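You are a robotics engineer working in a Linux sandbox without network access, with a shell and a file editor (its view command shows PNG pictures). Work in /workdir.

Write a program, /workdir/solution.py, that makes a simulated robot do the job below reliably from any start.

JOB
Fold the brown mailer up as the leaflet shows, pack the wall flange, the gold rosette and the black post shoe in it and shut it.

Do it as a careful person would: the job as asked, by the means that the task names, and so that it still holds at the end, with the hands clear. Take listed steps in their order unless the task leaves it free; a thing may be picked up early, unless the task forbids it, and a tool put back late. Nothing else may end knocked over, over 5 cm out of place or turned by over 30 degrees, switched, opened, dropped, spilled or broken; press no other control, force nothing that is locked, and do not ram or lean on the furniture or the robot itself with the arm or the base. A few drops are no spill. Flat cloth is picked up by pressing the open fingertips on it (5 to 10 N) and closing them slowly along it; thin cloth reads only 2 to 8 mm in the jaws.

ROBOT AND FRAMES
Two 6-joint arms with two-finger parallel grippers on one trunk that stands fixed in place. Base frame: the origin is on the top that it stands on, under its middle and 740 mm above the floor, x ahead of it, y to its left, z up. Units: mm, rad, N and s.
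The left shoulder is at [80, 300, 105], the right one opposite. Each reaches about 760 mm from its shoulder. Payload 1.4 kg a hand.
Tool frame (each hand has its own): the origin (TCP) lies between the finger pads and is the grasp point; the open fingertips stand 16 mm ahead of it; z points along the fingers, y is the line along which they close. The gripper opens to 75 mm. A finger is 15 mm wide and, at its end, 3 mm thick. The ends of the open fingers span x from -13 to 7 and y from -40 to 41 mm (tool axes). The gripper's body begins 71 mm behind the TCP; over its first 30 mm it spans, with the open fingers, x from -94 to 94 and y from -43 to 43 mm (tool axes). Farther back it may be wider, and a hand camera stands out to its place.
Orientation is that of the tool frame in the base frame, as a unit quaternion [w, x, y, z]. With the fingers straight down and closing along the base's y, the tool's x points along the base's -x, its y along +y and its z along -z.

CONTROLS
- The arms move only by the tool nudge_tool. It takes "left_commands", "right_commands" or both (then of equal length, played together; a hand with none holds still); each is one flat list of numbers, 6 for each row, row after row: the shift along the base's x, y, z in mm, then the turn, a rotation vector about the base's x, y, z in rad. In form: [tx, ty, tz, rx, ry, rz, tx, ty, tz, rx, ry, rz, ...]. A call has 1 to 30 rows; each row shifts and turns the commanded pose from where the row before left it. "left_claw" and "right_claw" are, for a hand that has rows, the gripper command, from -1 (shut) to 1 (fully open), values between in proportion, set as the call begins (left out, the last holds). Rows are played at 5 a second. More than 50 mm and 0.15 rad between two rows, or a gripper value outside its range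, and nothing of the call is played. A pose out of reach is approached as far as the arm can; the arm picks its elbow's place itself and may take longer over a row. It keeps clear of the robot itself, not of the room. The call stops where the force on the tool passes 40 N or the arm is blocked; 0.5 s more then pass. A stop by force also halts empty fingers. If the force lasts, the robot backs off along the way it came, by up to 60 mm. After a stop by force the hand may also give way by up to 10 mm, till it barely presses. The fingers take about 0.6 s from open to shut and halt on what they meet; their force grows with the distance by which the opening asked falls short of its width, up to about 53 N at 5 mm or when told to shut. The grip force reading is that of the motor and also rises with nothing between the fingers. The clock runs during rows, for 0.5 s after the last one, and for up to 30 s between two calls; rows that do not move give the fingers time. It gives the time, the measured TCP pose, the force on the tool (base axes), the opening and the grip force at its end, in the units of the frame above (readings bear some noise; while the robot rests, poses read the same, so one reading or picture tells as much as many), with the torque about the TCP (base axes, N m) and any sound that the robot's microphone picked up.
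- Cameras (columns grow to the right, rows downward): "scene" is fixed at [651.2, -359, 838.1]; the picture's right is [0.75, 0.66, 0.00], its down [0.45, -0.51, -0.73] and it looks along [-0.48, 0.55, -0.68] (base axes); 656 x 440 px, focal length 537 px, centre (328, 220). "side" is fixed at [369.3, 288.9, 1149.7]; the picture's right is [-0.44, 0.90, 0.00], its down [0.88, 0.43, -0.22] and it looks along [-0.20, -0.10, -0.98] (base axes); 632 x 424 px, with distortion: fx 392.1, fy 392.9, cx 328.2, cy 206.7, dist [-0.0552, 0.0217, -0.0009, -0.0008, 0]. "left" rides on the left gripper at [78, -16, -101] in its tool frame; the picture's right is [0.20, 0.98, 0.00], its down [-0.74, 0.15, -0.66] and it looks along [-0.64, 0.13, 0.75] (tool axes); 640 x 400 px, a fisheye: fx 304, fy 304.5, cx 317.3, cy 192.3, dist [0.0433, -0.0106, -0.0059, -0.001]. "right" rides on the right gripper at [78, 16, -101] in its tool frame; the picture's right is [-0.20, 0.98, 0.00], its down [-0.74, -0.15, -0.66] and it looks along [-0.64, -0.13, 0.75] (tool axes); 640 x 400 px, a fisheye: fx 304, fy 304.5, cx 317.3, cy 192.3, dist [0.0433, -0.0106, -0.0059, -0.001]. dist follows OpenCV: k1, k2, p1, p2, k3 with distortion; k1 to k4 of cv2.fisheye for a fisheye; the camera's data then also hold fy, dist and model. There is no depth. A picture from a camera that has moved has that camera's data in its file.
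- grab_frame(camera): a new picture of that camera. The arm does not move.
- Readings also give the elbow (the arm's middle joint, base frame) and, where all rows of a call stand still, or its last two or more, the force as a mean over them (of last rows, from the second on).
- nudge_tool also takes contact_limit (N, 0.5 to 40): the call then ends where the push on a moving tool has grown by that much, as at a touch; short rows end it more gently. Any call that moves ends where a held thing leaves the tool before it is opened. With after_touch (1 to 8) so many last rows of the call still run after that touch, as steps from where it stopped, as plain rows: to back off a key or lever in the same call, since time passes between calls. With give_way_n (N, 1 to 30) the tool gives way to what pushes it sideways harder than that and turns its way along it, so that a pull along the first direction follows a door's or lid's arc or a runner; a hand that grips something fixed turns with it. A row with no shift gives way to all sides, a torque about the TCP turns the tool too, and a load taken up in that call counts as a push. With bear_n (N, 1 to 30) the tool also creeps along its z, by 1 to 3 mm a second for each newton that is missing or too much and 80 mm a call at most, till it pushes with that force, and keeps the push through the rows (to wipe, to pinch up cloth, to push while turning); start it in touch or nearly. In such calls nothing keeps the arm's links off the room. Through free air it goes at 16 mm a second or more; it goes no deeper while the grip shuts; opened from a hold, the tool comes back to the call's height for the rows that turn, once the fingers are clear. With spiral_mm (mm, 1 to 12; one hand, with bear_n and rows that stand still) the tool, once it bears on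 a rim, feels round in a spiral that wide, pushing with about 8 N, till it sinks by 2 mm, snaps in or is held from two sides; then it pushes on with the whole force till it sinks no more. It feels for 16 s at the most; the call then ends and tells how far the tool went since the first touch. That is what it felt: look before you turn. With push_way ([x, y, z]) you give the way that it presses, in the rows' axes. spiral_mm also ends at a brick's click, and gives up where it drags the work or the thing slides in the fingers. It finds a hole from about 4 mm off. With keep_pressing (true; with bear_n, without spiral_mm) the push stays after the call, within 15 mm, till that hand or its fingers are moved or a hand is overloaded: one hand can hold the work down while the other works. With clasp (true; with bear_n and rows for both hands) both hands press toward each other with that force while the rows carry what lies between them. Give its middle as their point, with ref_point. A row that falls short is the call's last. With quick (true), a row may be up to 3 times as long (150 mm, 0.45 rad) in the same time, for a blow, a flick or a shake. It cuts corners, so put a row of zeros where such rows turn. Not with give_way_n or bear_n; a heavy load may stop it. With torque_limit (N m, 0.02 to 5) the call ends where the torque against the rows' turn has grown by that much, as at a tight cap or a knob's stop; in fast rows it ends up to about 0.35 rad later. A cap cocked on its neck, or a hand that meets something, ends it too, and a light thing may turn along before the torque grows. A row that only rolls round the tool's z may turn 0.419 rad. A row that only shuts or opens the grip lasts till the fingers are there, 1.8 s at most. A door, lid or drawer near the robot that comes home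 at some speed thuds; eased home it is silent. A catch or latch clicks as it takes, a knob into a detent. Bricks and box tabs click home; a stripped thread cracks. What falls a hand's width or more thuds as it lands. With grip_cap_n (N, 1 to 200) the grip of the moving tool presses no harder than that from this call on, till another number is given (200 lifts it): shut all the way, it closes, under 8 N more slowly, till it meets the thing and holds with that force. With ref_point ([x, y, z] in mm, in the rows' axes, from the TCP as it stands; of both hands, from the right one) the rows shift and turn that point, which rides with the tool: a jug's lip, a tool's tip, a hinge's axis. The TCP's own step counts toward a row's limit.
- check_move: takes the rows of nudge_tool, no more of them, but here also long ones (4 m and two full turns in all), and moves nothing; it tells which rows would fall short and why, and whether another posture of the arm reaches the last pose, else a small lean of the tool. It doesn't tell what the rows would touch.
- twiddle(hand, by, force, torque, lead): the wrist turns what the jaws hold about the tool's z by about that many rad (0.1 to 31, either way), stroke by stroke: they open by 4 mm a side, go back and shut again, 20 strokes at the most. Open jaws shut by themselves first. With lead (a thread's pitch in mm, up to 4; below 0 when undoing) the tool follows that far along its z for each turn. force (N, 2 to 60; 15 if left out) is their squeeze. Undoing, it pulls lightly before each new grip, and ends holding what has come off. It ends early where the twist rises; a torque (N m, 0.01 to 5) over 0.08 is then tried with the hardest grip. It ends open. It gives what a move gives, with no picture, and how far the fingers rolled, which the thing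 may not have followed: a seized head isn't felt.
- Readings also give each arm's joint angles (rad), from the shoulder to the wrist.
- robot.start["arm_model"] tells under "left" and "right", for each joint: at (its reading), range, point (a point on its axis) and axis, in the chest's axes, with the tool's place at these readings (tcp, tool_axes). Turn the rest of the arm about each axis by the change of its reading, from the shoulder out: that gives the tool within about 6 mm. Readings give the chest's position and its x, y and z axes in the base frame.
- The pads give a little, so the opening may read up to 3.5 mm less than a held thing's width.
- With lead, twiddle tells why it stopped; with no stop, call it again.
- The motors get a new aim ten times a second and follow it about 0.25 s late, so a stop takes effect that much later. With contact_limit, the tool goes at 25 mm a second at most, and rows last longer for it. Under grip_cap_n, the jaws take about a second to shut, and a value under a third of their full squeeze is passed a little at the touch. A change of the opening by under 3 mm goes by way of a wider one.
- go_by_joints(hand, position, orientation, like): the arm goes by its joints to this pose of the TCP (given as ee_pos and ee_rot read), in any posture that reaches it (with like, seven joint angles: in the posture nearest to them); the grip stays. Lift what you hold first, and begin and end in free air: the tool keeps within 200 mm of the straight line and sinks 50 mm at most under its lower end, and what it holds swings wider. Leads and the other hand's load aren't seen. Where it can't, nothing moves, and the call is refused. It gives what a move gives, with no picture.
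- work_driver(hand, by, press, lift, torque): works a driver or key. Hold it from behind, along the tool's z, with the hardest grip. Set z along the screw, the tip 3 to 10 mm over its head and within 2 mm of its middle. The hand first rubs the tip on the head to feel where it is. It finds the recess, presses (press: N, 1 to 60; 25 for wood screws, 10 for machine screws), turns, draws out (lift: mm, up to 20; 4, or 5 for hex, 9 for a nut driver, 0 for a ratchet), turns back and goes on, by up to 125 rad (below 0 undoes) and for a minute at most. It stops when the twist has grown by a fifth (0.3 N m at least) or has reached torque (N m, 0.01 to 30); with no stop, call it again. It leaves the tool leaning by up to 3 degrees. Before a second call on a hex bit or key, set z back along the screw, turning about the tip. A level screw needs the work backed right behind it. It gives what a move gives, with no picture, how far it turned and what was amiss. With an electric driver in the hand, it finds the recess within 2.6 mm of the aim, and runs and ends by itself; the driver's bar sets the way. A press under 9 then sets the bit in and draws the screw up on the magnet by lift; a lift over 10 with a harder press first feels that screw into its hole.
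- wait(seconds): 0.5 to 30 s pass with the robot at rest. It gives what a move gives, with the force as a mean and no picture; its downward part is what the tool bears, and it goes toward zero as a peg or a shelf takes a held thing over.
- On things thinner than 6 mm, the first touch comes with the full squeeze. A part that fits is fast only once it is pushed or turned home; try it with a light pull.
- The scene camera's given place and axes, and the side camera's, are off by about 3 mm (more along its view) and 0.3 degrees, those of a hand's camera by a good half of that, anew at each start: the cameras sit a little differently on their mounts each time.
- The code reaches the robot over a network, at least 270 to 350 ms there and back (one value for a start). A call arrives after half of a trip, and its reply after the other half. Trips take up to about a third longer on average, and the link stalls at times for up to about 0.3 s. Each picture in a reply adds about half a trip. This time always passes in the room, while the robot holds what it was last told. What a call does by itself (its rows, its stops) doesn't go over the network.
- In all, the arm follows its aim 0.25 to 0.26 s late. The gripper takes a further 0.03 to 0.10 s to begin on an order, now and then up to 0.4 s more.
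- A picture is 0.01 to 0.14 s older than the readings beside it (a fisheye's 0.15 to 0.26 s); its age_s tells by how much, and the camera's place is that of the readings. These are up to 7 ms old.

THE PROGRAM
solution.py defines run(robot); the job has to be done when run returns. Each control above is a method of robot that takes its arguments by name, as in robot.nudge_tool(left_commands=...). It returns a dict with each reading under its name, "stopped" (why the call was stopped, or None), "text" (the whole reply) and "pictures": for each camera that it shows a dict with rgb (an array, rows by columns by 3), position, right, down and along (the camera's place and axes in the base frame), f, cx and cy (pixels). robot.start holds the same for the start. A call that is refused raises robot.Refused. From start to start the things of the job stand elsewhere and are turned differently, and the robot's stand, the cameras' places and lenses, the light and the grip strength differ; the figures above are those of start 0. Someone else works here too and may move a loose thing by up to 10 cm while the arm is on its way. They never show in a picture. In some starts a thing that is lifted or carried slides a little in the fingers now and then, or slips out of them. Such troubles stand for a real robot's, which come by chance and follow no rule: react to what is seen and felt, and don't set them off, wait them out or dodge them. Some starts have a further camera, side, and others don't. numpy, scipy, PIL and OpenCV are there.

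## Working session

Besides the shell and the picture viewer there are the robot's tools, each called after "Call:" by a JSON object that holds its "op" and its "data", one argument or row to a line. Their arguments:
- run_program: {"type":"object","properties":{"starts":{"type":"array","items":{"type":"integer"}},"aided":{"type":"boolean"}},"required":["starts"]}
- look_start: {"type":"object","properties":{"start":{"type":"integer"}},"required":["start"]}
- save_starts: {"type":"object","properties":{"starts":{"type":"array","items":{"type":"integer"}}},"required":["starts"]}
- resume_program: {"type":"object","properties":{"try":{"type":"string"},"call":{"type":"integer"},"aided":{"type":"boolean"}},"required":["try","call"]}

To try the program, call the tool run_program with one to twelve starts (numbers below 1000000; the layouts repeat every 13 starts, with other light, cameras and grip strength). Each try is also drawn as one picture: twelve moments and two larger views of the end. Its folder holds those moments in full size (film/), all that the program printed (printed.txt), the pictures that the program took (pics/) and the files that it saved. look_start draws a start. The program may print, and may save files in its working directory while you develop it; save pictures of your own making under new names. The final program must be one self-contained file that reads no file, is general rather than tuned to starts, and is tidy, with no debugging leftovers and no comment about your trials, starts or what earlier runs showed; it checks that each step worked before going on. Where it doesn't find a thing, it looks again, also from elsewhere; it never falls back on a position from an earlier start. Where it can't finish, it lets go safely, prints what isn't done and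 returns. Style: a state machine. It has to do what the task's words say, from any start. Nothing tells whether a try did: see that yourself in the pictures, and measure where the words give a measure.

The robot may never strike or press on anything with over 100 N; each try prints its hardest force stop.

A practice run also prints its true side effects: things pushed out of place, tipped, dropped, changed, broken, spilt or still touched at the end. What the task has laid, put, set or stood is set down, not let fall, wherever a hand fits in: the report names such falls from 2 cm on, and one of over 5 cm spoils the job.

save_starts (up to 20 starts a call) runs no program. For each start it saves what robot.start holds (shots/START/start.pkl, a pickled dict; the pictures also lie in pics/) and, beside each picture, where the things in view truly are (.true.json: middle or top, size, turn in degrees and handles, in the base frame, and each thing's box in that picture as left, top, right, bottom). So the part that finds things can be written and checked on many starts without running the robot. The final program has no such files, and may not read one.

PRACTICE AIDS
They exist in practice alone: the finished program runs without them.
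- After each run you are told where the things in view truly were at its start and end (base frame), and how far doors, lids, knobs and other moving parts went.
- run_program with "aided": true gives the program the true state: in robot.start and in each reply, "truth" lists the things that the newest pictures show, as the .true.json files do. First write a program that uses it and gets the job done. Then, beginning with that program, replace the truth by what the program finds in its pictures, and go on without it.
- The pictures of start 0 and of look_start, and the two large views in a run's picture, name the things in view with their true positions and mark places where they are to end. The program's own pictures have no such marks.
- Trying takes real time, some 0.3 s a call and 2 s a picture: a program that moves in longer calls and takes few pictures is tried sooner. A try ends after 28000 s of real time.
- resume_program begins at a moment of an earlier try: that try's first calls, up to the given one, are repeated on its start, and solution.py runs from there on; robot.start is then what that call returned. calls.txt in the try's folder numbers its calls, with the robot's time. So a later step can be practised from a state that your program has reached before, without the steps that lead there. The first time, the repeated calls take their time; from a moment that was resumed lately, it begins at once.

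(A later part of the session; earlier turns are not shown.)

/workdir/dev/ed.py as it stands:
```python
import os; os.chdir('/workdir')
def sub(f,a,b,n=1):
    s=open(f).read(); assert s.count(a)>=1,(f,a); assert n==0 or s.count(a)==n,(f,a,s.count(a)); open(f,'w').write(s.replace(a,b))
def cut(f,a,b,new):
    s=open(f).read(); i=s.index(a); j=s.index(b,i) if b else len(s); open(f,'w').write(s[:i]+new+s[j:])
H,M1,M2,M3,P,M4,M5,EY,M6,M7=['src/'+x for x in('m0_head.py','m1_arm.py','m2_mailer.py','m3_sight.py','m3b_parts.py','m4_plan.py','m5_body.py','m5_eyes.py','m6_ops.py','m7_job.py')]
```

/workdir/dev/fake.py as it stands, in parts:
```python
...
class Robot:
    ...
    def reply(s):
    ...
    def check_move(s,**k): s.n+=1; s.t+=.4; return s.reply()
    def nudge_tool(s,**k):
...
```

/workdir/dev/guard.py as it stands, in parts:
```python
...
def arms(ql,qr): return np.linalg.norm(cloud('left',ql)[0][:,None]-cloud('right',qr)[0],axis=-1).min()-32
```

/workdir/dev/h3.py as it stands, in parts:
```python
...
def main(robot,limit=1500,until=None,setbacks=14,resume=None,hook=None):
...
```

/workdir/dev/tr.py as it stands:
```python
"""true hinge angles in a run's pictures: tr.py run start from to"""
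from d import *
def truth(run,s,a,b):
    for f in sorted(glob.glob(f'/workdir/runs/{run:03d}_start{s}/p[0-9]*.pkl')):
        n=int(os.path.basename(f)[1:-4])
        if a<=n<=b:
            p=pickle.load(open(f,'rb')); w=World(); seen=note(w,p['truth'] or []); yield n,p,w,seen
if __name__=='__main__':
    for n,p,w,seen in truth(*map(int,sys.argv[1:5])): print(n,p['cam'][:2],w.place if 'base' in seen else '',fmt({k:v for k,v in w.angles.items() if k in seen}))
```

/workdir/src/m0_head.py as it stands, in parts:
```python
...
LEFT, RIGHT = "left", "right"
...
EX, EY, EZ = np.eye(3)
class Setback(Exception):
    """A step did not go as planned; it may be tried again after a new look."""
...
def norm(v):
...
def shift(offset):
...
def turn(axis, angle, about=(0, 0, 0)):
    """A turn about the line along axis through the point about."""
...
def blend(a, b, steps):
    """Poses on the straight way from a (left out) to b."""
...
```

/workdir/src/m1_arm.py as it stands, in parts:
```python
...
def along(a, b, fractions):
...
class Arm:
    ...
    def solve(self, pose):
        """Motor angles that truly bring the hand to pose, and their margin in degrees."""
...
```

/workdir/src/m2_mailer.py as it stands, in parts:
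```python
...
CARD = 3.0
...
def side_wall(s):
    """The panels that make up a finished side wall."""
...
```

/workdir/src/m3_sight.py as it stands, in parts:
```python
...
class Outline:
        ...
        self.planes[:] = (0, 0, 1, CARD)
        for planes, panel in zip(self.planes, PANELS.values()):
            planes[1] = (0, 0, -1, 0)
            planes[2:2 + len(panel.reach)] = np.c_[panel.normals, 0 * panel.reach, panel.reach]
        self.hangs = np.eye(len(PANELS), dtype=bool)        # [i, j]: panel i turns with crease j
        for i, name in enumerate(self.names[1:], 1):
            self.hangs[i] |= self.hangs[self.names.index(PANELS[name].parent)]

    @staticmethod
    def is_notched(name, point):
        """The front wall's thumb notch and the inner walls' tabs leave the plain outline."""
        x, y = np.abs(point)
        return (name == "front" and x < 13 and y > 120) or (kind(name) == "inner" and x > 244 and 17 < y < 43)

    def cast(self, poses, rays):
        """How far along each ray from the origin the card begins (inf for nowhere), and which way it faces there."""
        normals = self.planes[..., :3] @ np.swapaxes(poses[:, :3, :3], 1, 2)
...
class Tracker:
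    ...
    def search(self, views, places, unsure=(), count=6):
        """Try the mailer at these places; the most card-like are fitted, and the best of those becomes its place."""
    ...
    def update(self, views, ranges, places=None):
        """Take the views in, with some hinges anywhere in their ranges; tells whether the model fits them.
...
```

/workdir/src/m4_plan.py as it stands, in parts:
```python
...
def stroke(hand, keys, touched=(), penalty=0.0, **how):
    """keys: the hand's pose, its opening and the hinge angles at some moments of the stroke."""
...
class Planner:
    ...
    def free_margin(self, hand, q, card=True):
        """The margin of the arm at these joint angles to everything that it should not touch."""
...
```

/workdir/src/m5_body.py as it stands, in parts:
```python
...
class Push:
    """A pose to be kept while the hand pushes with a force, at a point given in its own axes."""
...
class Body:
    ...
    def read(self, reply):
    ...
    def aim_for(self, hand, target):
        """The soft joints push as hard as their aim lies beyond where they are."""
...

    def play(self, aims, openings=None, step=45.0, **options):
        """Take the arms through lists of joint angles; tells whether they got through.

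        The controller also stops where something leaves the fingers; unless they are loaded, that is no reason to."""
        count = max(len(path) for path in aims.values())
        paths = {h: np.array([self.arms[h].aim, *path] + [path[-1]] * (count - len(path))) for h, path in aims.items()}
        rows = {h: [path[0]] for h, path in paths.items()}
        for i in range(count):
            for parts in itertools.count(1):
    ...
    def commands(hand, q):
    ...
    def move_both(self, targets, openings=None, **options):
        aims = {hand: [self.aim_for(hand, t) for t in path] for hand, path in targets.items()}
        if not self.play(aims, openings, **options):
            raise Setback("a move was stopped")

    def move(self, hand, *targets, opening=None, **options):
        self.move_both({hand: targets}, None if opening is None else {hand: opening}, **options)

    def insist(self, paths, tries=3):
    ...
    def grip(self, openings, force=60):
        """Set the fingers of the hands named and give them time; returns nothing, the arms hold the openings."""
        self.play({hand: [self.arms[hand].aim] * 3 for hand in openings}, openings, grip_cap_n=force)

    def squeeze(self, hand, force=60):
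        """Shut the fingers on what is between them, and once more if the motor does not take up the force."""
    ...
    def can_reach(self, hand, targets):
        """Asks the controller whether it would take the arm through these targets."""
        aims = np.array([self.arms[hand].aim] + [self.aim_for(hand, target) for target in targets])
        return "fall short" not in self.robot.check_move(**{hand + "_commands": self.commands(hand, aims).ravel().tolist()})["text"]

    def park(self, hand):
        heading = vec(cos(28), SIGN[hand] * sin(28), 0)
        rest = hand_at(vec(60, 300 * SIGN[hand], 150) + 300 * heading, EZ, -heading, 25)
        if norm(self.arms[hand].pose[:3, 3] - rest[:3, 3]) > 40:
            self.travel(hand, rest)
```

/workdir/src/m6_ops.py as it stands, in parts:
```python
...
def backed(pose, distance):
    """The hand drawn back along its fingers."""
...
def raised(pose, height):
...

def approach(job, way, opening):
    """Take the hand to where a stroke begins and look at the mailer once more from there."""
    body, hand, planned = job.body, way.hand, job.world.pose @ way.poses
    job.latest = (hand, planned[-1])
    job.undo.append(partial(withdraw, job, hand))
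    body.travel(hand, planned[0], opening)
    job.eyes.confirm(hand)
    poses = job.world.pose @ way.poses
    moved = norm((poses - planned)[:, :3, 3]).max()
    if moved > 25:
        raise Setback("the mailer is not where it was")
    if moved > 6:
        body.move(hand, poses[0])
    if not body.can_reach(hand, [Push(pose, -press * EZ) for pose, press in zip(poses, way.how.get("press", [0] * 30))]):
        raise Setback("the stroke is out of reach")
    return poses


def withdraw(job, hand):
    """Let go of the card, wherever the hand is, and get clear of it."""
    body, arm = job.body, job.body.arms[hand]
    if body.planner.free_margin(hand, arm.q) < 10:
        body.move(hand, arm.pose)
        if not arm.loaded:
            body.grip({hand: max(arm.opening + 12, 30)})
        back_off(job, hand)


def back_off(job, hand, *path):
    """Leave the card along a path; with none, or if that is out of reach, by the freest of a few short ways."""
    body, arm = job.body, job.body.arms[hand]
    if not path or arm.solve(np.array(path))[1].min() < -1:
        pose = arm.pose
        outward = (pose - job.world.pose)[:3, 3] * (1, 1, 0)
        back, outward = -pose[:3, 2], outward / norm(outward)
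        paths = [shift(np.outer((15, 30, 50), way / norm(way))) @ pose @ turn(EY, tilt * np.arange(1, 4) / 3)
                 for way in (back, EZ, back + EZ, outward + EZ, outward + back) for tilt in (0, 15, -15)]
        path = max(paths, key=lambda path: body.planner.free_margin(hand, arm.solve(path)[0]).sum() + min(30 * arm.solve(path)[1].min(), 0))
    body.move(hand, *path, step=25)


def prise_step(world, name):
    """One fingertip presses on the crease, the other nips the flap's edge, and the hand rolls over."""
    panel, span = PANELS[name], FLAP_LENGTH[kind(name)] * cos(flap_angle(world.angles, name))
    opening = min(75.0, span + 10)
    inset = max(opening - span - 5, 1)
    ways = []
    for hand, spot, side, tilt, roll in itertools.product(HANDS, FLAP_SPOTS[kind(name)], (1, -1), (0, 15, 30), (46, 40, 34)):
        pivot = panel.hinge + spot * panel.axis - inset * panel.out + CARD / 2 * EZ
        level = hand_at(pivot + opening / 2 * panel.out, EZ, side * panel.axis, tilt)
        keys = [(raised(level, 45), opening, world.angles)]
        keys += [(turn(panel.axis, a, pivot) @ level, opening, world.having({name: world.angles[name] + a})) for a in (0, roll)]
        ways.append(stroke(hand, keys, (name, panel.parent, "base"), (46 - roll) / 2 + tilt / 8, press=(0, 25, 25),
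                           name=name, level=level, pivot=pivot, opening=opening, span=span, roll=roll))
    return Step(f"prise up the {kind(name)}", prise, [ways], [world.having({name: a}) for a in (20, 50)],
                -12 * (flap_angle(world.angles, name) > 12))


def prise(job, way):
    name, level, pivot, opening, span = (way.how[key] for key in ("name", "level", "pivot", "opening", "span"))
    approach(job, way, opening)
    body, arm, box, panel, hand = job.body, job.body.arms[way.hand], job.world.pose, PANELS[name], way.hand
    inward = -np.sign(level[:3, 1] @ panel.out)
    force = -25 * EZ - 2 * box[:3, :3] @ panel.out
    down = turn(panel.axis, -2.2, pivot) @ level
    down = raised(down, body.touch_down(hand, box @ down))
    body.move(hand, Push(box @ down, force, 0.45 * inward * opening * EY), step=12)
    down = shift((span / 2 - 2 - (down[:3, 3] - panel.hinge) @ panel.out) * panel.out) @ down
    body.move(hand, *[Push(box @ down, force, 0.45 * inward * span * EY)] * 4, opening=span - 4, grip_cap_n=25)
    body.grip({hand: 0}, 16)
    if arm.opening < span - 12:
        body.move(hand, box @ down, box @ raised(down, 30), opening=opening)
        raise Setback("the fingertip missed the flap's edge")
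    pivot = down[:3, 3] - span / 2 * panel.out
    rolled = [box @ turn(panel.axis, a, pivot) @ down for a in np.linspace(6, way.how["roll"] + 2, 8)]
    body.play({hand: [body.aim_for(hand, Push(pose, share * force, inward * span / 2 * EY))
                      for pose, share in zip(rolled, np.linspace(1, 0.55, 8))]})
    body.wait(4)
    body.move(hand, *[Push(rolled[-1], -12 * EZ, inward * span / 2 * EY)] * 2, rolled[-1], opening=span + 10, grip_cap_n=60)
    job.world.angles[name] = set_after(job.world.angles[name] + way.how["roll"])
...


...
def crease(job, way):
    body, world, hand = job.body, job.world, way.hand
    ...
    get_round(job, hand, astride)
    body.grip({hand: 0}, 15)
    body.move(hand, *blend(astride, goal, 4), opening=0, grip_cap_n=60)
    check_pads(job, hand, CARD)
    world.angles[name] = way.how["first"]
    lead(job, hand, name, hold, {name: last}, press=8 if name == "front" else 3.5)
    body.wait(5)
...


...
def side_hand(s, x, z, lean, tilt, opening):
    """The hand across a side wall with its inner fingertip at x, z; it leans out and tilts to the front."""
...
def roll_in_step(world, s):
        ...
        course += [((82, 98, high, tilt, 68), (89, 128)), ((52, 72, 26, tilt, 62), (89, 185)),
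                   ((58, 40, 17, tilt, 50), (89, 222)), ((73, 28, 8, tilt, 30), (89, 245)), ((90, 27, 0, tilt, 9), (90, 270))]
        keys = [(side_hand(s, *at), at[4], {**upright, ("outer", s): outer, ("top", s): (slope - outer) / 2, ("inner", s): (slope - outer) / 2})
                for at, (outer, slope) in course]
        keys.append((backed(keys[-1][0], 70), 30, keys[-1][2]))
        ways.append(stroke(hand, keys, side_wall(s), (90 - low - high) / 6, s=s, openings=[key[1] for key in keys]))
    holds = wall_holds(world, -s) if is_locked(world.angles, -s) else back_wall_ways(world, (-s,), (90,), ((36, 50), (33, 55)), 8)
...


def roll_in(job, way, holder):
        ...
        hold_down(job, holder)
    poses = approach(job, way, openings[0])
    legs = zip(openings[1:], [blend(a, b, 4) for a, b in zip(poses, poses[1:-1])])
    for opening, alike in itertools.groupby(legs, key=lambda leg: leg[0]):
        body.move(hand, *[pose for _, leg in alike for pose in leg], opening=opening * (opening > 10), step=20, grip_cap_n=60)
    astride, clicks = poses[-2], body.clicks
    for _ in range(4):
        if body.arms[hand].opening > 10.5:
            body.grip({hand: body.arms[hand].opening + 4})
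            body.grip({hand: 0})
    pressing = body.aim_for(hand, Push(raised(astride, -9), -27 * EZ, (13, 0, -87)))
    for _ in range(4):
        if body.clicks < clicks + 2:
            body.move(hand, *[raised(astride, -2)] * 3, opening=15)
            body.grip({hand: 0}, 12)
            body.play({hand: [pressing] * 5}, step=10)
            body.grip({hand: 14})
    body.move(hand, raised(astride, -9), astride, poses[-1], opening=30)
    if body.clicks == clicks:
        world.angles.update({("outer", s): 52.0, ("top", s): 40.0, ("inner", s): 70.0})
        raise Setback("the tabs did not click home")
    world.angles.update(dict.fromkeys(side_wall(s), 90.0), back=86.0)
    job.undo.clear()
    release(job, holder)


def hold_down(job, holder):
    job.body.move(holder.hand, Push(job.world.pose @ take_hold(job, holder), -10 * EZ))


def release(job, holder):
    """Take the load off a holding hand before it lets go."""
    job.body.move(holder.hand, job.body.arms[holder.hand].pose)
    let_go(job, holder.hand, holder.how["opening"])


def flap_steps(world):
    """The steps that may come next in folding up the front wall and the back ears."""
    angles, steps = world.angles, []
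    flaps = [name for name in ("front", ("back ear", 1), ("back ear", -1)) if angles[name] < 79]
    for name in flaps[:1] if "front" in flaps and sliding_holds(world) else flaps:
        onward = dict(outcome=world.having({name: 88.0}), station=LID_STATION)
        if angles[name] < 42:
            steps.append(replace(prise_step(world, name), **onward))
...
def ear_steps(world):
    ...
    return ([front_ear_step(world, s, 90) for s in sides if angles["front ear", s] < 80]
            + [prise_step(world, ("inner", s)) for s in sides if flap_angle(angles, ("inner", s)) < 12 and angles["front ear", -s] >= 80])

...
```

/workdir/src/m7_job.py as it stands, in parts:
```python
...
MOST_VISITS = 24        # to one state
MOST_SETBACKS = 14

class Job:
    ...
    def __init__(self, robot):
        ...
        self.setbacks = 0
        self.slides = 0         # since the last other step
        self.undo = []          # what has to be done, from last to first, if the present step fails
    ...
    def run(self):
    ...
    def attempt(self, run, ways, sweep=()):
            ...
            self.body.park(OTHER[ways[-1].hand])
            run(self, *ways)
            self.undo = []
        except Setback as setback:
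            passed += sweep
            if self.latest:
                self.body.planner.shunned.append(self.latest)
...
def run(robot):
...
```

```bash
cd /workdir; W=170 ./L 77 15 110 133; W=170 ./L 77 15 207 216;  W=170 ./L 77 13 111 134; ./R dev/tr.py 77 15 105 124 | cut -c1-120
```

```text
--- /workdir/runs/077_start15
  u 111 ririscsi ok  687/859 ['front', 'RFe', 'LFe'] left  1.4s
  = 111 t218 look (194,-141,-151) err 5,1,0.0  front=88 RFe=-22 LFe=-22?
> 111 prise 22 right m19 LBe roll=34 [-121.   86.    3.]
  . 112 travel<approach R (-151,85,48.5)(-90,85,48.5) u(-.00,.00,1.00) F(-2,-0,1) w61.5 g0 
  u 113 ri ok  60/96  left  0.1s
  . 115 prise<attempt R (-153,86,-0.7)(-92,86,1.3) u(-.03,.00,1.00) F(2,-0,5) w61.5 g1 
  . 116 prise<attempt R (-153,87,-3.5)(-91,87,-1.2) u(-.04,-.01,1.00) F(-2,1,23) w61.5 g0 
  . 117 prise<attempt R (-139,87,-4.4)(-91,87,-1.7) u(-.06,-.00,1.00) F(-2,1,24) w48.0 g0 
  . 118 prise<attempt R (-94,87,-1.6)(-94,87,-1.6) u(-.13,-.01,.99) F(0,1,24) w0.0 g11 
  . 119 prise<attempt R (-149,86,25.6)(-86,86,28.4) u(-.05,.01,1.00) F(1,-1,-0) w62.7 g0 
!! 119 Setback in folding up the front wall and the back ears: the fingertip missed the flap's edge.
  . 121 travel<view_of R (-45,130,100.8)(24,102,94.2) u(.35,.75,.55) F(-1,2,-1) w75.0 g0 
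  u 125 ririscsi ok  718/895 ['LBe'] left  1.1s
  = 125 t246 look (194,-140,-151) err 5,2,0.1  front=89 RFe=-21? LFe=-22
> 125 prise 22 right m19 LBe roll=34 [-121.   86.    3.]
  . 126 travel<approach R (-90,85,48.1)(-152,86,48.4) u(.00,.01,1.00) F(2,1,-1) w61.7 g0 
  u 127 ri ok  139/162  left  0.1s
  . 129 prise<attempt R (-90,86,2.4)(-152,85,0.3) u(-.03,.00,1.00) F(1,-0,4) w61.7 g0 
  . 130 prise<attempt R (-90,84,-0.7)(-151,84,-3.1) u(-.04,.01,1.00) F(-1,-1,24) w61.7 g0 
  . 131 prise<attempt R (-90,84,-0.9)(-138,84,-4.0) u(-.06,.01,1.00) F(-2,1,23) w47.9 g0 
  . 132 prise<attempt R (-94,84,-1.7)(-94,84,-1.7) u(-.13,.01,.99) F(0,0,24) w0.0 g6 
  . 133 prise<attempt R (-87,86,28.8)(-149,86,26.1) u(-.04,-.00,1.00) F(0,0,-1) w62.2 g0 
!! 133 Setback in folding up the front wall and the back ears: the fingertip missed the flap's edge.
--- /workdir/runs/077_start15
  u 207 riri ok  288/351  left  0.2s
  = 207 t445 look (123,-13,-92) err 3,-0,-0.0  front=88 RFe=-24 LFe=-14?
> 207 prise 27 right m24 LBe roll=46 [-121.   86.    3.]
  . 208 travel<approach R (-152,87,50.4)(-90,87,50.1) u(.01,.01,1.00) F(4,-2,-0) w61.9 g0 
  u 209 ri ok  89/113  left  0.1s
  . 211 prise<attempt R (-152,86,-0.4)(-91,86,1.3) u(-.03,.00,1.00) F(-0,-0,3) w61.9 g0 
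  . 212 prise<attempt R (-152,86,-3.8)(-90,87,-1.4) u(-.04,.00,1.00) F(-1,0,25) w61.7 g0 
  . 213 prise<attempt R (-145,86,-5.0)(-90,86,-2.3) u(-.05,.00,1.00) F(-3,0,23) w54.8 g22 
  . 214 prise<attempt R (-146,87,-4.4)(-91,87,-1.7) u(-.05,-.00,1.00) F(-3,0,24) w54.6 g17 
  . 215 prise<attempt R (-117,87,23.0)(-93,87,-0.1) u(.69,-.00,.72) F(-3,1,10) w33.3 g0 
--- /workdir/runs/077_start13
  u 111 ririscsi ok  711/814 ['front', 'RFe', 'LFe'] left  1.5s
  = 111 t222 look (190,-110,-154) err 5,-2,0.3  front=89 RFe=-22 LFe=-22
> 111 prise 25 right m22 LBe roll=40 [-121.   86.    3.]
  . 112 travel<approach R (-88,86,49.9)(-150,87,49.2) u(-.01,.00,1.00) F(2,1,-0) w62.1 g0 
  u 113 ri ok  133/159  left  0.1s
  . 115 prise<attempt R (-93,85,4.7)(-155,86,2.2) u(-.04,-.00,1.00) F(-1,0,7) w62.1 g0 
  . 116 prise<attempt R (-90,84,1.0)(-152,84,-2.1) u(-.05,.01,1.00) F(-3,-1,24) w61.8 g0 
  . 117 prise<attempt R (-91,84,1.1)(-138,84,-1.9) u(-.06,.01,1.00) F(-3,1,23) w47.4 g0 
  . 118 prise<attempt R (-95,85,1.3)(-96,85,1.3) u(-.14,.01,.99) F(0,-1,23) w0.5 g7 
  . 119 prise<attempt R (-87,86,34.7)(-149,86,31.6) u(-.05,-.00,1.00) F(0,2,-1) w62.4 g0 
!! 119 Setback in folding up the front wall and the back ears: the fingertip missed the flap's edge.
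  . 121 travel<view_of R (3,34,160.1)(72,40,130.3) u(.30,.53,.80) F(-1,0,1) w75.1 g0 
  u 125 ririscsi ok  748/857 ['LBe'] left  1.1s
  = 125 t257 look (184,-110,-154) err 2,-1,-0.1  front=89 RFe=-22 LFe=-23
> 125 prise 21 right m19 LBe roll=34 [-121.   86.    3.]
  . 126 travel<approach R (-151,88,48.3)(-88,87,47.9) u(.01,.00,1.00) F(2,-1,-0) w63.2 g0 
  u 127 ri ok  75/100  left  0.1s
  . 129 prise<attempt R (-153,85,3.0)(-90,85,4.6) u(-.03,.00,1.00) F(0,0,5) w63.4 g0 
  . 130 prise<attempt R (-152,86,0.6)(-89,85,2.5) u(-.03,-.01,1.00) F(-2,1,23) w62.6 g0 
  . 131 prise<attempt R (-142,86,-1.3)(-87,86,1.5) u(-.05,-.01,1.00) F(-3,0,23) w55.1 g21 
  . 132 prise<attempt R (-142,86,-0.7)(-91,86,1.5) u(-.04,-.01,1.00) F(-2,1,23) w51.3 g16 
  . 133 prise<attempt R (-130,86,29.7)(-89,86,3.4) u(.54,-.00,.84) F(-4,1,13) w48.4 g14 
106 ri [ 189. -142. -151.] front=89 RFe=-22 LFe=-21
109 ri [ 189. -142. -151.] front=89 RFe=-22
110 sc [ 189. -142. -151.] front=89 RFe=-22
111 si [ 189. -142. -151.] front=89 RFe=-22
113 ri [ 189. -142. -151.] front=89 LFe=-21
120 ri [ 189. -142. -151.] front=89 LFe=-21 LBe=-1
123 ri [ 189. -142. -151.] front=89 LFe=-21 LBe=-1
124 sc [ 189. -142. -151.] front=89 LFe=-21 LBe=-1
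```

```bash
cd /workdir; export W=150; ./L 77 5 64 71; ./R dev/tr.py 77 5 60 76 | cut -c1-80;  ./L 77 11 169 176; ./R dev/tr.py 77 11 165 183 | cut -c1-100; W=260 ./L 77 5 148 151; W=260 ./L 77 15 519 523; W=330 ./L 77 5 450 459 | grep -B2 -A1 "reach\|stopped"
```

```text
--- /workdir/runs/077_start5
  u 64 ririscsi ok  473/558 ['front'] left  0.7s
  = 64 t115 look (154,101,64) err 2,-3,-0.0  front=19
> 64 crease 17 right m15 front first=55 last=108 [ -78. -105.   12.]
  . 65 travel<approach R (-79,-114,56.7)(-80,-142,36.8) u(.00,-.58,.81) F(-2,2,-1) w34.2 g0 
  u 66 ri ok  58/73  left  0.1s
  . 68 get_round<crease R (-78,-92,23.5)(-78,-120,3.9) u(.00,-.57,.82) F(1,-1,-0) w34.2 g0 
  . 69 crease<attempt R (-79,-98,18.3)(-79,-111,8.8) u(.00,-.59,.81) F(1,0,2) w16.2 g9 
  . 70 crease<attempt R (-79,-78,48.2)(-79,-81,45.7) u(-.00,-.61,.79) F(2,-0,0) w4.1 g10 
  . 71 let_go<check_pads R (-80,-72,52.5)(-80,-95,35.7) u(.01,-.59,.81) F(-2,-0,0) w28.4 g0 
62 ri [152. 104.  64.] front=19
63 sc [152. 104.  64.] front=19
64 si [152. 104.  64.] front=19
66 ri [152. 104.  64.] front=19
73 ri [130. 115.  62.] front=21
76 ri [130. 115.  62.] front=21
--- /workdir/runs/077_start11
  u 169 riri ok  342/422  left  0.3s
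  = 169 t333 look (181,139,-38) err 2,-4,-0.4  front=39 RBe=62 LBe=23
> 169 crease 17 left m15 front first=75 last=108 [ 45. -95.  23.]
  . 170 travel<park R (465,-329,149.7)(478,-402,149.6) u(-.41,-.07,.91) F(2,0,2) w74.6 g0 
  . 171 travel<approach L (44,-89,69.0)(44,-126,59.8) u(-.01,-.24,.97) F(-0,-0,0) w37.9 g0 
  u 172 le ok  123/178  left  0.1s
  . 174 get_round<crease L (43,-81,32.9)(43,-117,23.3) u(-.00,-.25,.97) F(1,-1,0) w37.9 g0 
  . 175 crease<attempt L (43,-88,31.9)(43,-102,28.0) u(-.01,-.26,.96) F(2,-0,4) w14.6 g13 
  . 176 crease<attempt L (45,-64,48.9)(45,-68,47.8) u(-.01,-.28,.96) F(0,-2,1) w4.1 g5 
166 ri [179. 143. -38.] front=39 RBe=62
169 ri [179. 143. -38.] front=39 RBe=62 LBe=20
172 le [179. 143. -38.] front=39 RBe=62
179 le [194. 162. -37.] front=40 RBe=62
182 le [194. 162. -37.] front=40 RBe=62
183 sc [194. 162. -37.] front=40 RBe=62
--- /workdir/runs/077_start5
  . 148 prise<attempt R (-89,86,3.1)(-151,86,0.8) u(-.04,-.01,1.00) F(-1,-0,4) w61.8 g0 
  . 149 prise<attempt R (-89,83,0.6)(-150,83,-2.1) u(-.04,.00,1.00) F(-3,0,22) w61.6 g0 
  . 150 prise<attempt R (-86,86,4.7)(-154,86,2.3) u(-.04,-.01,1.00) F(-2,-2,-0) w68.4 g0 {'stopped': 'stopped in row 4 (right hand): the force on the tool passed its limit at 40 N (the readings are from after the'}
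!! 150 Setback in folding up the front wall and the back ears: a move was stopped.
  . 151 withdraw<unwind R (-92,85,3.4)(-145,85,1.1) u(-.04,-.01,1.00) F(-0,0,1) w53.6 g0 
--- /workdir/runs/077_start15
  . 520 prise<attempt R (175,-0,1.2)(250,-0,-1.2) u(.03,.00,1.00) F(1,1,5) w74.8 g0 
  . 521 prise<attempt R (176,-0,-0.3)(251,-0,-2.1) u(.02,-.00,1.00) F(-0,1,24) w74.8 g0 
  . 522 prise<attempt R (175,-3,2.9)(243,-3,-0.3) u(.05,.01,1.00) F(1,0,0) w67.4 g0 {'stopped': 'stopped in row 2 (right hand): the force on the tool passed its limit at 40 N (the readings are from after the'}
!! 522 Setback in folding in the front ears: a move was stopped.
  . 523 withdraw<unwind R (177,-3,1.4)(245,-3,-1.0) u(.03,.01,1.00) F(1,-1,2) w68.5 g0 
  . 455 prise<attempt R (176,-3,2.8)(226,-4,44.3) u(-.64,.01,.77) F(3,-1,12) w65.0 g13 
  . 457 prise<attempt R (178,-6,5.7)(234,-4,55.6) u(-.67,.01,.75) F(1,1,0) w74.9 g0 
  . 458 back_off<prise R (152,-1,41.9)(209,-0,90.3) u(-.65,-.01,.76) F(-0,0,-0) w74.9 g0 {'right hand out of reach, approached as far as the arm can': 'row 3 (row 3: joint 4 at its end (1 is at the shoulder); short by 6.0 mm and 0.0 rad)'}
!! 458 Setback in folding in the front ears: a move was stopped.
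  . 459 withdraw<unwind R (154,-4,39.4)(211,-3,88.3) u(-.65,-.00,.76) F(0,-0,-0) w74.9 g0 
```

```bash
cd /workdir; cat > dev/g2.py <<'E'
import glob,re
for D in sorted(glob.glob('/workdir/runs/077_*')):
    L=open(D+'/log.txt').read().split('\n'); last=''
    for i,l in enumerate(L):
        if l.startswith('  = '): last=l
        if l.startswith('> ') and ' crease ' in l:
            t=l.split(); c=[x for x in L[i+1:i+12] if ' crease<attempt' in x or 'get_round<crease' in x][:3]; nx=next(x for x in L[i+1:] if x.startswith('  = '))
            P=lambda x:[int(v) for v in re.search(r'\((-?\d+),(-?\d+),(-?\d+)\)',x).groups()]
            g=lambda x:(re.search(' '+t[6]+r'=(-?\d+)',x) or [0,'?'])[1]
            print(D.split('start')[1],t[1],t[6],g(last),t[7][6:],t[8][5:],*[' '.join(x.split()[-2:]) for x in c],'->',g(nx),[b-a for a,b in zip(P(last),P(nx))],end=' ;\n')
E
python3 dev/g2.py | awk '{print}' | grep -v "Be .* 152 " | cut -c1-100
```

```text
11 86 RBe 21 57 108 w30.3 g0 w2.7 g18 w2.5 g17 -> 62 [0, 1, 1] ;
11 169 front 39 75 108 w37.9 g0 w14.6 g13 w4.1 g5 -> 39 [14, 17, 1] ;
11 213 front 34 60 108 w31.4 g0 w4.3 g12 w3.2 g6 -> 60 [0, -6, 0] ;
11 257 front 61 87 156 w31.5 g0 w3.4 g13 w3.2 g13 -> 88 [2, 3, 0] ;
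11 326 LBe 19 55 108 w28.7 g0 w7.5 g14 w1.9 g50 -> 62 [0, -1, 0] ;
12 96 LBe 24 50 108 w28.2 g0 w2.4 g17 w2.4 g17 -> 60 [-2, 1, -1] ;
12 162 front 40 76 108 w37.9 g0 w17.2 g9 w2.3 g57 -> 60 [2, 1, 0] ;
12 195 front 62 88 156 w31.5 g0 w2.6 g17 w2.6 g57 -> 90 [-2, 0, -1] ;
12 227 RBe 21 57 108 w29.8 g0 w11.1 g11 w2.8 g6 -> 62 [2, 2, 0] ;
13 61 front 24 60 108 w37.9 g0 w17.4 g11 w3.7 g8 -> 59 [-3, 1, 0] ;
13 92 front 59 85 156 w31.4 g0 w2.7 g13 w2.6 g13 -> 89 [0, -3, -1] ;
13 175 LBe 16 52 108 w27.4 g0 w7.3 g18 w2.0 g53 -> 62 [0, -2, 0] ;
13 211 RBe 15 51 108 w26.4 g0 w9.2 g12 w2.4 g23 -> 61 [-2, 1, 1] ;
15 61 front 18 54 108 w33.7 g0 w13.3 g10 w3.0 g19 -> 60 [-1, 1, -1] ;
15 93 front 59 85 156 w31.9 g0 w2.2 g57 w2.1 g59 -> 88 [1, -1, 0] ;
15 241 LBe 31 57 108 w30.8 g0 w2.5 g20 w1.8 g59 -> 62 [0, 0, 0] ;
15 311 RBe 16 52 108 w27.1 g0 w6.5 g23 w2.2 g59 -> 62 [0, 1, 0] ;
20 62 LBe 24 50 108 w29.0 g0 w2.6 g12 w2.6 g11 -> 61 [-2, -2, 0] ;
20 156 front 40 76 108 w38.2 g0 w17.0 g11 w2.4 g16 -> 60 [2, 0, 0] ;
20 189 front 61 97 156 w37.9 g0 w18.2 g9 w2.7 g11 -> 89 [0, -6, -1] ;
20 240 RBe 24 50 108 w28.4 g0 w2.7 g16 w2.5 g15 -> 62 [-2, -2, 0] ;
3 60 front 24 60 108 w37.9 g0 w14.9 g10 w2.5 g55 -> 61 [1, 0, -1] ;
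3 90 front 61 87 156 w31.3 g0 w3.0 g18 w2.1 g55 -> 91 [-2, 0, -1] ;
3 164 LBe 24 50 108 w28.4 g0 w2.4 g24 w2.5 g24 -> 63 [-1, 0, 0] ;
3 201 RBe 18 54 108 w28.0 g0 w9.0 g10 w2.2 g36 -> 61 [-2, 1, 0] ;
5 64 front 19 55 108 w34.2 g0 w16.2 g9 w4.1 g10 -> 21 [-22, 10, -2] ;
5 78 front 21 57 108 w35.1 g0 w14.7 g12 w4.3 g8 -> 22 [-24, 7, -1] ;
5 92 front 22 58 108 w36.9 g0 w18.4 g9 w3.1 g16 -> 61 [-2, -1, 0] ;
5 124 front 61 87 156 w32.0 g0 w12.0 g10 w2.8 g8 -> 88 [-2, -4, 0] ;
5 209 RBe 22 48 108 w27.8 g0 w2.4 g17 w2.1 g54 -> 62 [0, -1, -1] ;
5 245 LBe 21 57 108 w30.3 g0 w11.1 g9 w2.7 g17 -> 62 [1, -1, 0] ;
```

```bash
cd /workdir; mkdir -p bak/2300; cp src/*.py bak/2300/; cat > dev/e1.py <<'E'
from ed import *
cut(M5,'    def play(self','    @staticmethod','''    def play(self, aims, openings=None, step=45.0, patience=3, **options):
        """Take the arms through lists of joint angles; tells whether they got through.

        They go on past a row that falls a little short, and past a stop for something that left fingers meant to be empty."""
        rows = self.divide(aims, step)
        for first in range(0, len(rows[next(iter(rows))]) - 1, 30):
            call = dict(options)
            for h, path in rows.items():
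                call[h + "_commands"] = self.commands(h, path[first:first + 31]).ravel().tolist()
                self.arms[h].aim = path[first:first + 31][-1]
                if openings and h in openings:
                    call[h + "_claw"] = float(np.clip(openings[h] / 37.5 - 1, -1, 1))
            self.read(self.robot.nudge_tool(**call))
            stopped, short = self.reply["stopped"], self.shortfalls()
            if not stopped and not short:
                continue
            rest = {}
            if stopped:
                row = re.search(r"row (\\d+)", stopped)
                row, harmless = (int(row[1]), "left the tool" in stopped) if row else (0, False)
                harmless = harmless and not any(self.arms[h].loaded for h in aims)
                rest = {h: [arm.aim] for h, arm in self.arms.items() if norm(arm.aim - arm.q) > 0.03}
                for arm in self.arms.values():
                    arm.aim = arm.q
            else:
                row, harmless = min(row for row, _ in short.values()), max(gap for _, gap in short.values()) < 15
                for h, path in rows.items():
                    leg = path[first + row - 1:first + row + 1]
                    length = self.commands(h, leg).reshape(2, 3)
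                    share = short.get(h, (0, 0))[1] / (norm(length) @ (1, 150) + 1e-6)
                    self.arms[h].aim = leg[1] + min(share, 1) * (leg[0] - leg[1])
                row += 1
            rest.update({h: path[min(first + row, len(path) - 1):] for h, path in rows.items()})
            finished = not stopped and first + row >= len(rows[next(iter(rows))])
            return harmless and (finished or patience > 0 and self.play(rest, None, step, patience - 1, **options))
        return True

    def divide(self, aims, step):
        """Rows of joint angles, as many for one hand as for the other, that lead from the present aims through these."""
        count = max(len(path) for path in aims.values())
        paths = {h: np.array([self.arms[h].aim, *path] + [path[-1]] * (count - len(path))) for h, path in aims.items()}
        rows = {h: [path[0]] for h, path in paths.items()}
        for i in range(count):
            for parts in itertools.count(1):
                legs = {h: along(path[i], path[i + 1], np.arange(parts + 1) / parts) for h, path in paths.items()}
                steps = np.vstack([self.commands(h, leg) for h, leg in legs.items()])
                if norm(steps[:, :3]).max() < step and norm(steps[:, 3:]).max() < 0.14 * min(1, 0.3 + step / 45):
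                    break
            for h, leg in legs.items():
                rows[h] += list(leg[1:])
        return {h: np.array(path) for h, path in rows.items()}

    def shortfalls(self):
        """For each hand that the last call did not take all the way: the row that ended it, and about how far it fell short."""
        short = {}
        for key, text in self.reply.items():
            if "out of reach" in key:
                row, gap = re.search(r"row (\\d+)", text), re.search(r"short by ([\\d.]+) mm and ([\\d.]+) rad", text)
                short[LEFT if LEFT in key else RIGHT] = (int(row[1]) if row else 1, float(gap[1]) + 150 * float(gap[2]) if gap else 50)
        return short

''')
sub(M5,'''        if not self.play(aims, openings, **options):
            raise Setback("a move was stopped")

    def move(''','''        if not self.play(aims, openings, **options):
            goals = {hand: path[-1].pose if isinstance(path[-1], Push) else path[-1] for hand, path in targets.items()}
            if self.reply["stopped"] or any(norm((self.arms[hand].pose - goal)[:3, 3]) > 10 for hand, goal in goals.items()):
                raise Setback("a move was stopped")

    def move(''')
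sub(M5,'; returns nothing, the arms hold the openings."""','."""')
cut(M5,'        """Asks the controller','    def park','''        """Asks the controller whether it would take the arm through these targets, or very nearly."""
        aims = np.array([self.arms[hand].aim] + [self.aim_for(hand, target) for target in targets])
        text = self.robot.check_move(**{hand + "_commands": self.commands(hand, aims).ravel().tolist()})["text"]
        rows, gap = re.search(r"fall short: row ([\\d, ]+)", text), re.search(r"short by ([\\d.]+) mm", text)
        return "fall short" not in text or bool(rows and gap and "," not in rows[1] and float(gap[1]) < 5)

''')
# approach / withdraw
sub(M6,'''    if not body.can_reach(hand, [Push(pose, -press * EZ) for pose, press in zip(poses, way.how.get("press", [0] * 30))]):''','''    pushes = [Push(pose, -press * EZ) for pose, press in zip(poses, way.how.get("press", [0] * len(poses)))]
    if not body.can_reach(hand, pushes):''')
sub(M6,'''        body.move(hand, arm.pose)
        if not arm.loaded:
            body.grip({hand: max(arm.opening + 12, 30)})''','''        body.play({hand: [arm.q]})
        if not arm.loaded:
            body.grip({hand: max(arm.opening + 12, 30)})''')
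cut(M6,'def back_off(','def prise_step','''def back_off(job, hand, *path):
    """Leave the card along a path; with none, or if that is out of reach, by the freest of a few short ways."""
    body, arm = job.body, job.body.arms[hand]

    def merit(path):
        q, margin = arm.solve(path)
        return body.planner.free_margin(hand, q).sum() + min(30 * margin.min(), 0)

    def short_ways():
        pose = arm.pose
        outward = (pose - job.world.pose)[:3, 3] * (1, 1, 0)
        back, outward = -pose[:3, 2], outward / norm(outward)
        paths = [shift(np.outer((15, 30, 50), way / norm(way))) @ pose @ turn(EY, tilt * np.arange(1, 4) / 3)
                 for way in (back, EZ, back + EZ, outward + EZ, outward + 3 * back, outward + back) for tilt in (0, 15, -15)]
        yield from sorted(paths, key=merit, reverse=True)[:5]

    for way in itertools.chain([path] if path else [], short_ways()):
        try:
            return body.move(hand, *way, step=25)
        except Setback:
            if body.reply["stopped"] or body.planner.free_margin(hand, arm.q) > 10:
                return None
    raise Setback("the hand cannot get clear of the card")


''')
# prise
sub(M6,'''    opening = min(75.0, span + 10)
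    inset = max(opening - span - 5, 1)''','''    opening = min(75.0, span + 15)
    inset = np.clip(opening - span - 5, 1, 5)''')
sub(M6,'''    down = turn(panel.axis, -2.2, pivot) @ level
''','''    bolder = min(job.failures, 2)
    down = shift(1.5 * bolder * panel.out) @ turn(panel.axis, -3.5 - bolder, pivot) @ level
''')
sub(M6,'''    pivot = down[:3, 3] - span / 2 * panel.out
    rolled = [box @ turn(panel.axis, a, pivot) @ down for a in np.linspace(6, way.how["roll"] + 2, 8)]''','''    pivot = down[:3, 3] - span / 2 * panel.out
    rolled = [box @ turn(panel.axis, a + bolder, pivot) @ down for a in np.linspace(7, way.how["roll"] + 3.3, 8)]''')
sub(M6,'''    body.grip({hand: 0}, 15)
    body.move(hand, *blend(astride, goal, 4), opening=0, grip_cap_n=60)
    check_pads''','''    body.move(hand, *blend(astride, goal, 4), opening=0, grip_cap_n=60)
    if body.arms[hand].opening > CARD:
        body.squeeze(hand)
    check_pads''')
sub(M6,'("inner", s)) < 12 and','("inner", s)) < 9 and')
# roll in
sub(M6,'''((90, 27, 0, tilt, 9), (90, 270))]''','''((90, 27, 1, tilt, 9), (90, 270))]''')
sub(M6,'''        keys.append((backed(keys[-1][0], 70), 30, keys[-1][2]))
        ways.append(stroke(hand, keys, side_wall(s), (90 - low - high) / 6, s=s, openings=[key[1] for key in keys]))''','''        keys.append((side_hand(s, 82, 27, 4, tilt, 30) @ shift((0, 0, -70)), 30, keys[-1][2]))
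        ways.append(stroke(hand, keys, side_wall(s), (90 - low - high) / 6, s=s, openings=[key[1] for key in keys],
                           press=[0] * (len(keys) - 1)))''')
cut(M6,'    astride, clicks = poses[-2]','def hold_down','''    for _ in range(4):
        if body.arms[hand].opening > 10.5:
            body.grip({hand: body.arms[hand].opening + 4})
            body.grip({hand: 0})
    astride, locked = poses[-2], press_home(body, hand, poses[-2], clicks)
    if locked:
        world.angles.update(dict.fromkeys(side_wall(s), 90.0), back=85.0)
        job.undo = [partial(withdraw, job, h) for h in (holder.hand, hand)]
    body.play({hand: [body.aim_for(hand, raised(astride, -9))]}, step=20)
    body.grip({hand: 30})
    back_off(job, hand, poses[-1] @ shift((0, 0, 75)), poses[-1])
    if not locked:
        world.angles.update({("outer", s): 52.0, ("top", s): 40.0, ("inner", s): 70.0})
        raise Setback("the tabs did not click home")
    release(job, holder)


def press_home(body, hand, astride, clicks):
    """Bear on the wall's top with the palm, while the fingers by turns let the inner wall slip down and line its tabs up.

    Tells whether the tabs have clicked since there were so many clicks."""
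    force = 32.0

    def press(opening):
        aim = body.aim_for(hand, Push(raised(astride, -10), -force * EZ, (13, 0, -87)))
        body.play({hand: [aim] * 6}, {hand: opening}, step=10, grip_cap_n=12)
        return force + (-5 if body.reply["stopped"] else np.clip(32 - norm(body.arms[hand].force), -3, 4))

    for opening in (12.5, 12.5, 0) * 4:
        force = press(opening)
        if body.clicks >= clicks + 2:
            break
    press(14)
    return body.clicks > clicks


''')
sub(M6,'''    poses = approach(job, way, openings[0])
    legs''','''    poses, clicks = approach(job, way, openings[0]), body.clicks
    legs''')
sub(M6,'''    job.body.move(holder.hand, job.body.arms[holder.hand].pose)
    let_go''','''    job.body.play({holder.hand: [job.body.arms[holder.hand].q]})
    let_go''')
sub(M7,'''        self.slides = 0         # since the last other step''','''        self.failures = 0       # of steps, one after the other
        self.slides = 0         # since the last other step''')
sub(M7,'''            run(self, *ways)
            self.undo = []
        except Setback as setback:
            passed += sweep''','''            run(self, *ways)
            self.undo, self.failures = [], 0
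        except Setback as setback:
            self.failures += 1
            passed += sweep''')
sub(M7,'MOST_SETBACKS = 14','MOST_SETBACKS = 24')
E
./R dev/e1.py && cat dev/fake.py | head -70
```

```text
"""offline run of the state machine on a perfect kinematic robot"""
from d import *
import d
START=pickle.load(open('/workdir/shots/0/start.pkl','rb'))
class Robot:
    class Refused(Exception): pass
    def __init__(s):
        s.start=START; s.T={}; s.w={h:75. for h in HANDS}; s.n=0; s.t=0
        for h in HANDS:
            w,x,y,z=START[h+'_ee_rot']; s.T[h]=frame(Rotation.from_quat([x,y,z,w]).as_matrix(),START[h+'_ee_pos'])
    def reply(s):
        r=dict(stopped=None,text='',heard='click click')
        for h in HANDS:
            x,y,z,w=Rotation.from_matrix(s.T[h][:3,:3]).as_quat(); r.update({h+'_ee_rot':[w,x,y,z],h+'_ee_pos':s.T[h][:3,3].copy(),h+'_gripper_width':s.w[h],h+'_ft_force':[0,0,0],h+'_grip_force':50})
        return r
    def wait(s,seconds): s.n+=1; s.t+=seconds+.4; return s.reply()
    def check_move(s,**k): s.n+=1; s.t+=.4; return s.reply()
    def nudge_tool(s,**k):
        s.n+=1; f=sys._getframe(); L={}
        while f: L.setdefault(f.f_code.co_name,f.f_locals); f=f.f_back
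        for h in HANDS:
            if h+'_commands' in k:
                R=np.reshape(k[h+'_commands'],(-1,6)); assert len(R)<=30 and norm(R[:,:3]).max()<50 and norm(R[:,3:]).max()<.15
                for r in R: s.T[h]=frame(Rotation.from_rotvec(r[3:]).as_matrix()@s.T[h][:3,:3],s.T[h][:3,3]+r[:3])
            if h+'_claw' in k:
                s.w[h]=(k[h+'_claw']+1)*37.5
                if s.w[h]<1: s.w[h]=L['prise']['span'] if 'prise' in L else L['pinch']['thickness']-.7 if 'pinch' in L else PARTS[L['pick_up']['name']].width-1 if 'pick_up' in L else 2.3
        s.t+=.9+.2*len(R); return s.reply()
class FakeEyes(Eyes):
    def view(s,name): s.body.robot.t+=.6; v=View.__new__(View); v.camera=s.cameras[name]; v.q=v.camera.arm and v.camera.arm.q; return v
    def survey(s,with_hands):
        s.tracker=Tracker(s.world,list(s.cameras.values())); s.world.place=TRUE.place+DP
        for h in HANDS: s.body.park(h)
    def look(s,hands,ranges):
        if not s.view_of(hands[0],s.mailer_points()): print('[no vantage]',end='')
    def confirm(s,h): pass
    def confirm_part(s,h,n): pass
    def find_parts(s,names): s.world.parts.update({n:TRUE.parts[n] for n in names})
    def sees_packed(s,h,n): return True
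d.Eyes=FakeEyes; d.MOST_SETBACKS=0
class J(Job):
    def advance(s):
        old=s.state; super().advance()
        if s.state!=old: print('|',end=' '); pickle.dump((s.world,s.state,s.packed),open(f'/tmp/fk_{s.lay}_{s.state.name}.pkl','wb'))
    def attempt(s,run,ways,sweep=()):
        h=ways[0].how; p=s.body.planner; w=s.world
        if isinstance(run,partial): P=run.args[0][-1]; print(f"{ways[0].hand[0]}>({P[0]:.0f},{P[1]:.0f},{wrap(P[2]):.0f})",end=' ',flush=True)
        else: print(f"{run.__name__.replace('fold_','')[:6]}{short(h['name']) if 'name' in h else ''}:{''.join(x.hand[0] for x in ways)}{p.rate([[x] for x in ways],w.place[None])[0][0]:.0f}",end=' ',flush=True)
        super().attempt(run,ways,sweep)
def go(lay,dp=(0,0,0),stop=None):
    global TRUE,DP
    TRUE=shot(lay)[0]; DP=vec(*dp)
    for k in range(3):
        if len(TRUE.parts)<3: TRUE.parts.update(shot(lay+13)[0].parts)
    r=Robot(); j=J(r); j.lay=lay; t=time.time(); print(lay,TRUE.place,end=' ')
    if os.environ.get('FROM'):
        j.advance(); w,j.state,j.packed=pickle.load(open(f"/tmp/fk_{lay}_{os.environ['FROM']}.pkl",'rb')); j.world.__dict__.update(w.__dict__)
    stop=stop or os.environ.get('TO')
    if stop:
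        while j.state!=State[stop] and j.setbacks<1: j.advance()
    else: j.run()
    print(f'   calls {r.n} sim {r.t:.0f}s cpu {time.time()-t:.0f}s',flush=True); return j
if __name__=='__main__':
    for a in sys.argv[1:]: go(int(a))
```

```bash
cd /workdir; cat > dev/e1.py <<'E'
from ed import *
sub(M6,'''openings=[key[1] for key in keys],
                           press=[0] * (len(keys) - 1)))''','''openings=[key[1] for key in keys]))''')
sub(M6,'def approach(job, way, opening):','def approach(job, way, opening, needed=slice(None)):')
sub(M6,'''    if not body.can_reach(hand, pushes):''','''    if not body.can_reach(hand, pushes[needed]):''')
sub(M6,'approach(job, way, openings[0]), body.clicks','approach(job, way, openings[0], slice(-1)), body.clicks')
sub(M6,'''    for way in itertools.chain([path] if path else [], short_ways()):
        try:
            return body.move(hand, *way, step=25)
        except Setback:
            if body.reply["stopped"] or body.planner.free_margin(hand, arm.q) > 10:
                return None
    raise''','''    for way in itertools.chain([path] if path and arm.solve(np.array(path))[1].min() > -1 else [], short_ways()):
        with suppress(Setback):
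            body.move(hand, *way, step=25)
            return
        if body.planner.free_margin(hand, arm.q) > 10:
            return
    raise''')
E
./R dev/e1.py; sed -i "s/'pick_up' in L else 2.3/'pick_up' in L else 9 if 'roll_in' in L else 2.3/" dev/fake.py; ls /tmp/fk_* | head -30 | tr '\n' ' '; (time ./R dev/fake.py 0) > /tmp/f0.txt 2>&1 & (time ./R dev/fake.py 8) > /tmp/f8.txt 2>&1; wait; cat /tmp/f0.txt /tmp/f8.txt
```

```text
/tmp/fk_11_BACK_WALL.pkl /tmp/fk_11_DONE.pkl /tmp/fk_11_EARS.pkl /tmp/fk_11_FIND_PARTS.pkl /tmp/fk_11_FLAPS.pkl /tmp/fk_11_INSPECT.pkl /tmp/fk_11_LID_FLAPS.pkl /tmp/fk_11_PACK.pkl /tmp/fk_11_SIDE_WALLS.pkl /tmp/fk_11_STATION.pkl /tmp/fk_11_TUCK.pkl /tmp/fk_11_WINGS.pkl /tmp/fk_12_BACK_WALL.pkl /tmp/fk_12_DONE.pkl /tmp/fk_12_EARS.pkl /tmp/fk_12_FIND_PARTS.pkl /tmp/fk_12_FLAPS.pkl /tmp/fk_12_INSPECT.pkl /tmp/fk_12_LID_FLAPS.pkl /tmp/fk_12_PACK.pkl /tmp/fk_12_SIDE_WALLS.pkl /tmp/fk_12_STATION.pkl /tmp/fk_12_TUCK.pkl /tmp/fk_12_WINGS.pkl /tmp/fk_7_BACK_WALL.pkl /tmp/fk_7_DONE.pkl /tmp/fk_7_EARS.pkl /tmp/fk_7_FIND_PARTS.pkl /tmp/fk_7_FLAPS.pkl /tmp/fk_7_INSPECT.pkl 0 [130. 130.  99.] | | prisefront:l27 creasefront:l17 l>(184,-134,-153) creasefront:r21 priseLBe:r22 r>(130,-2,-93) priseRBe:l24 creaseLBe:l17 creaseLBe:r19 creaseRBe:r17 creaseRBe:l19 | raise_RBe:r14 | r>(225,0,-90) | front_LFe:lr10 front_LFe:lr13 priseRi:r20 front_RFe:rl10 front_RFe:rl13 priseLi:l20 | roll_i:rl14 roll_i:lr14 | | pack:l20 pack:l19 pack:l19 | lid_fltuck:lr9 lid_flRw:rl9 lid_flLw:lr9 | bring_Rw:rl23 | tuck_i:rl25 | | The mailer is folded, packed and shut.
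   calls 451 sim 1062s cpu 125s

real	2m6.181s
user	1m58.188s
sys	0m6.783s
8 [ 136.  109. -100.] | | priseLBe:l27 creaseLBe:l19 l>(136,274,176) r>(208,241,104) prisefront:l27 r>(190,109,140) creasefront:l20 creasefront:r17 l>(172,109,-16) priseRBe:l23 l>(190,43,32) creaseRBe:l21 l>(100,43,-76) creaseLBe:r16 | Setback in raising the back wall: there is no way to raise the back wall.
Stopped: too much went wrong in raising the back wall. Not done: raising the back wall; sliding the mailer to where both hands reach it; folding in the front ears; rolling in the side walls; packing the parts; folding the tuck flap and the wings; bringing the wings in; shutting the lid; checking that the mailer stays shut
   calls 167 sim 405s cpu 66s

real	1m6.627s
user	1m2.587s
sys	0m2.951s
```

```bash
cd /workdir; cat > solution.py <<'E'
import sys; sys.path.insert(0,'/workdir/dev')
import h3
def run(robot): h3.main(robot,limit=2900,setbacks=10)
E
```

```text
(no output)
```

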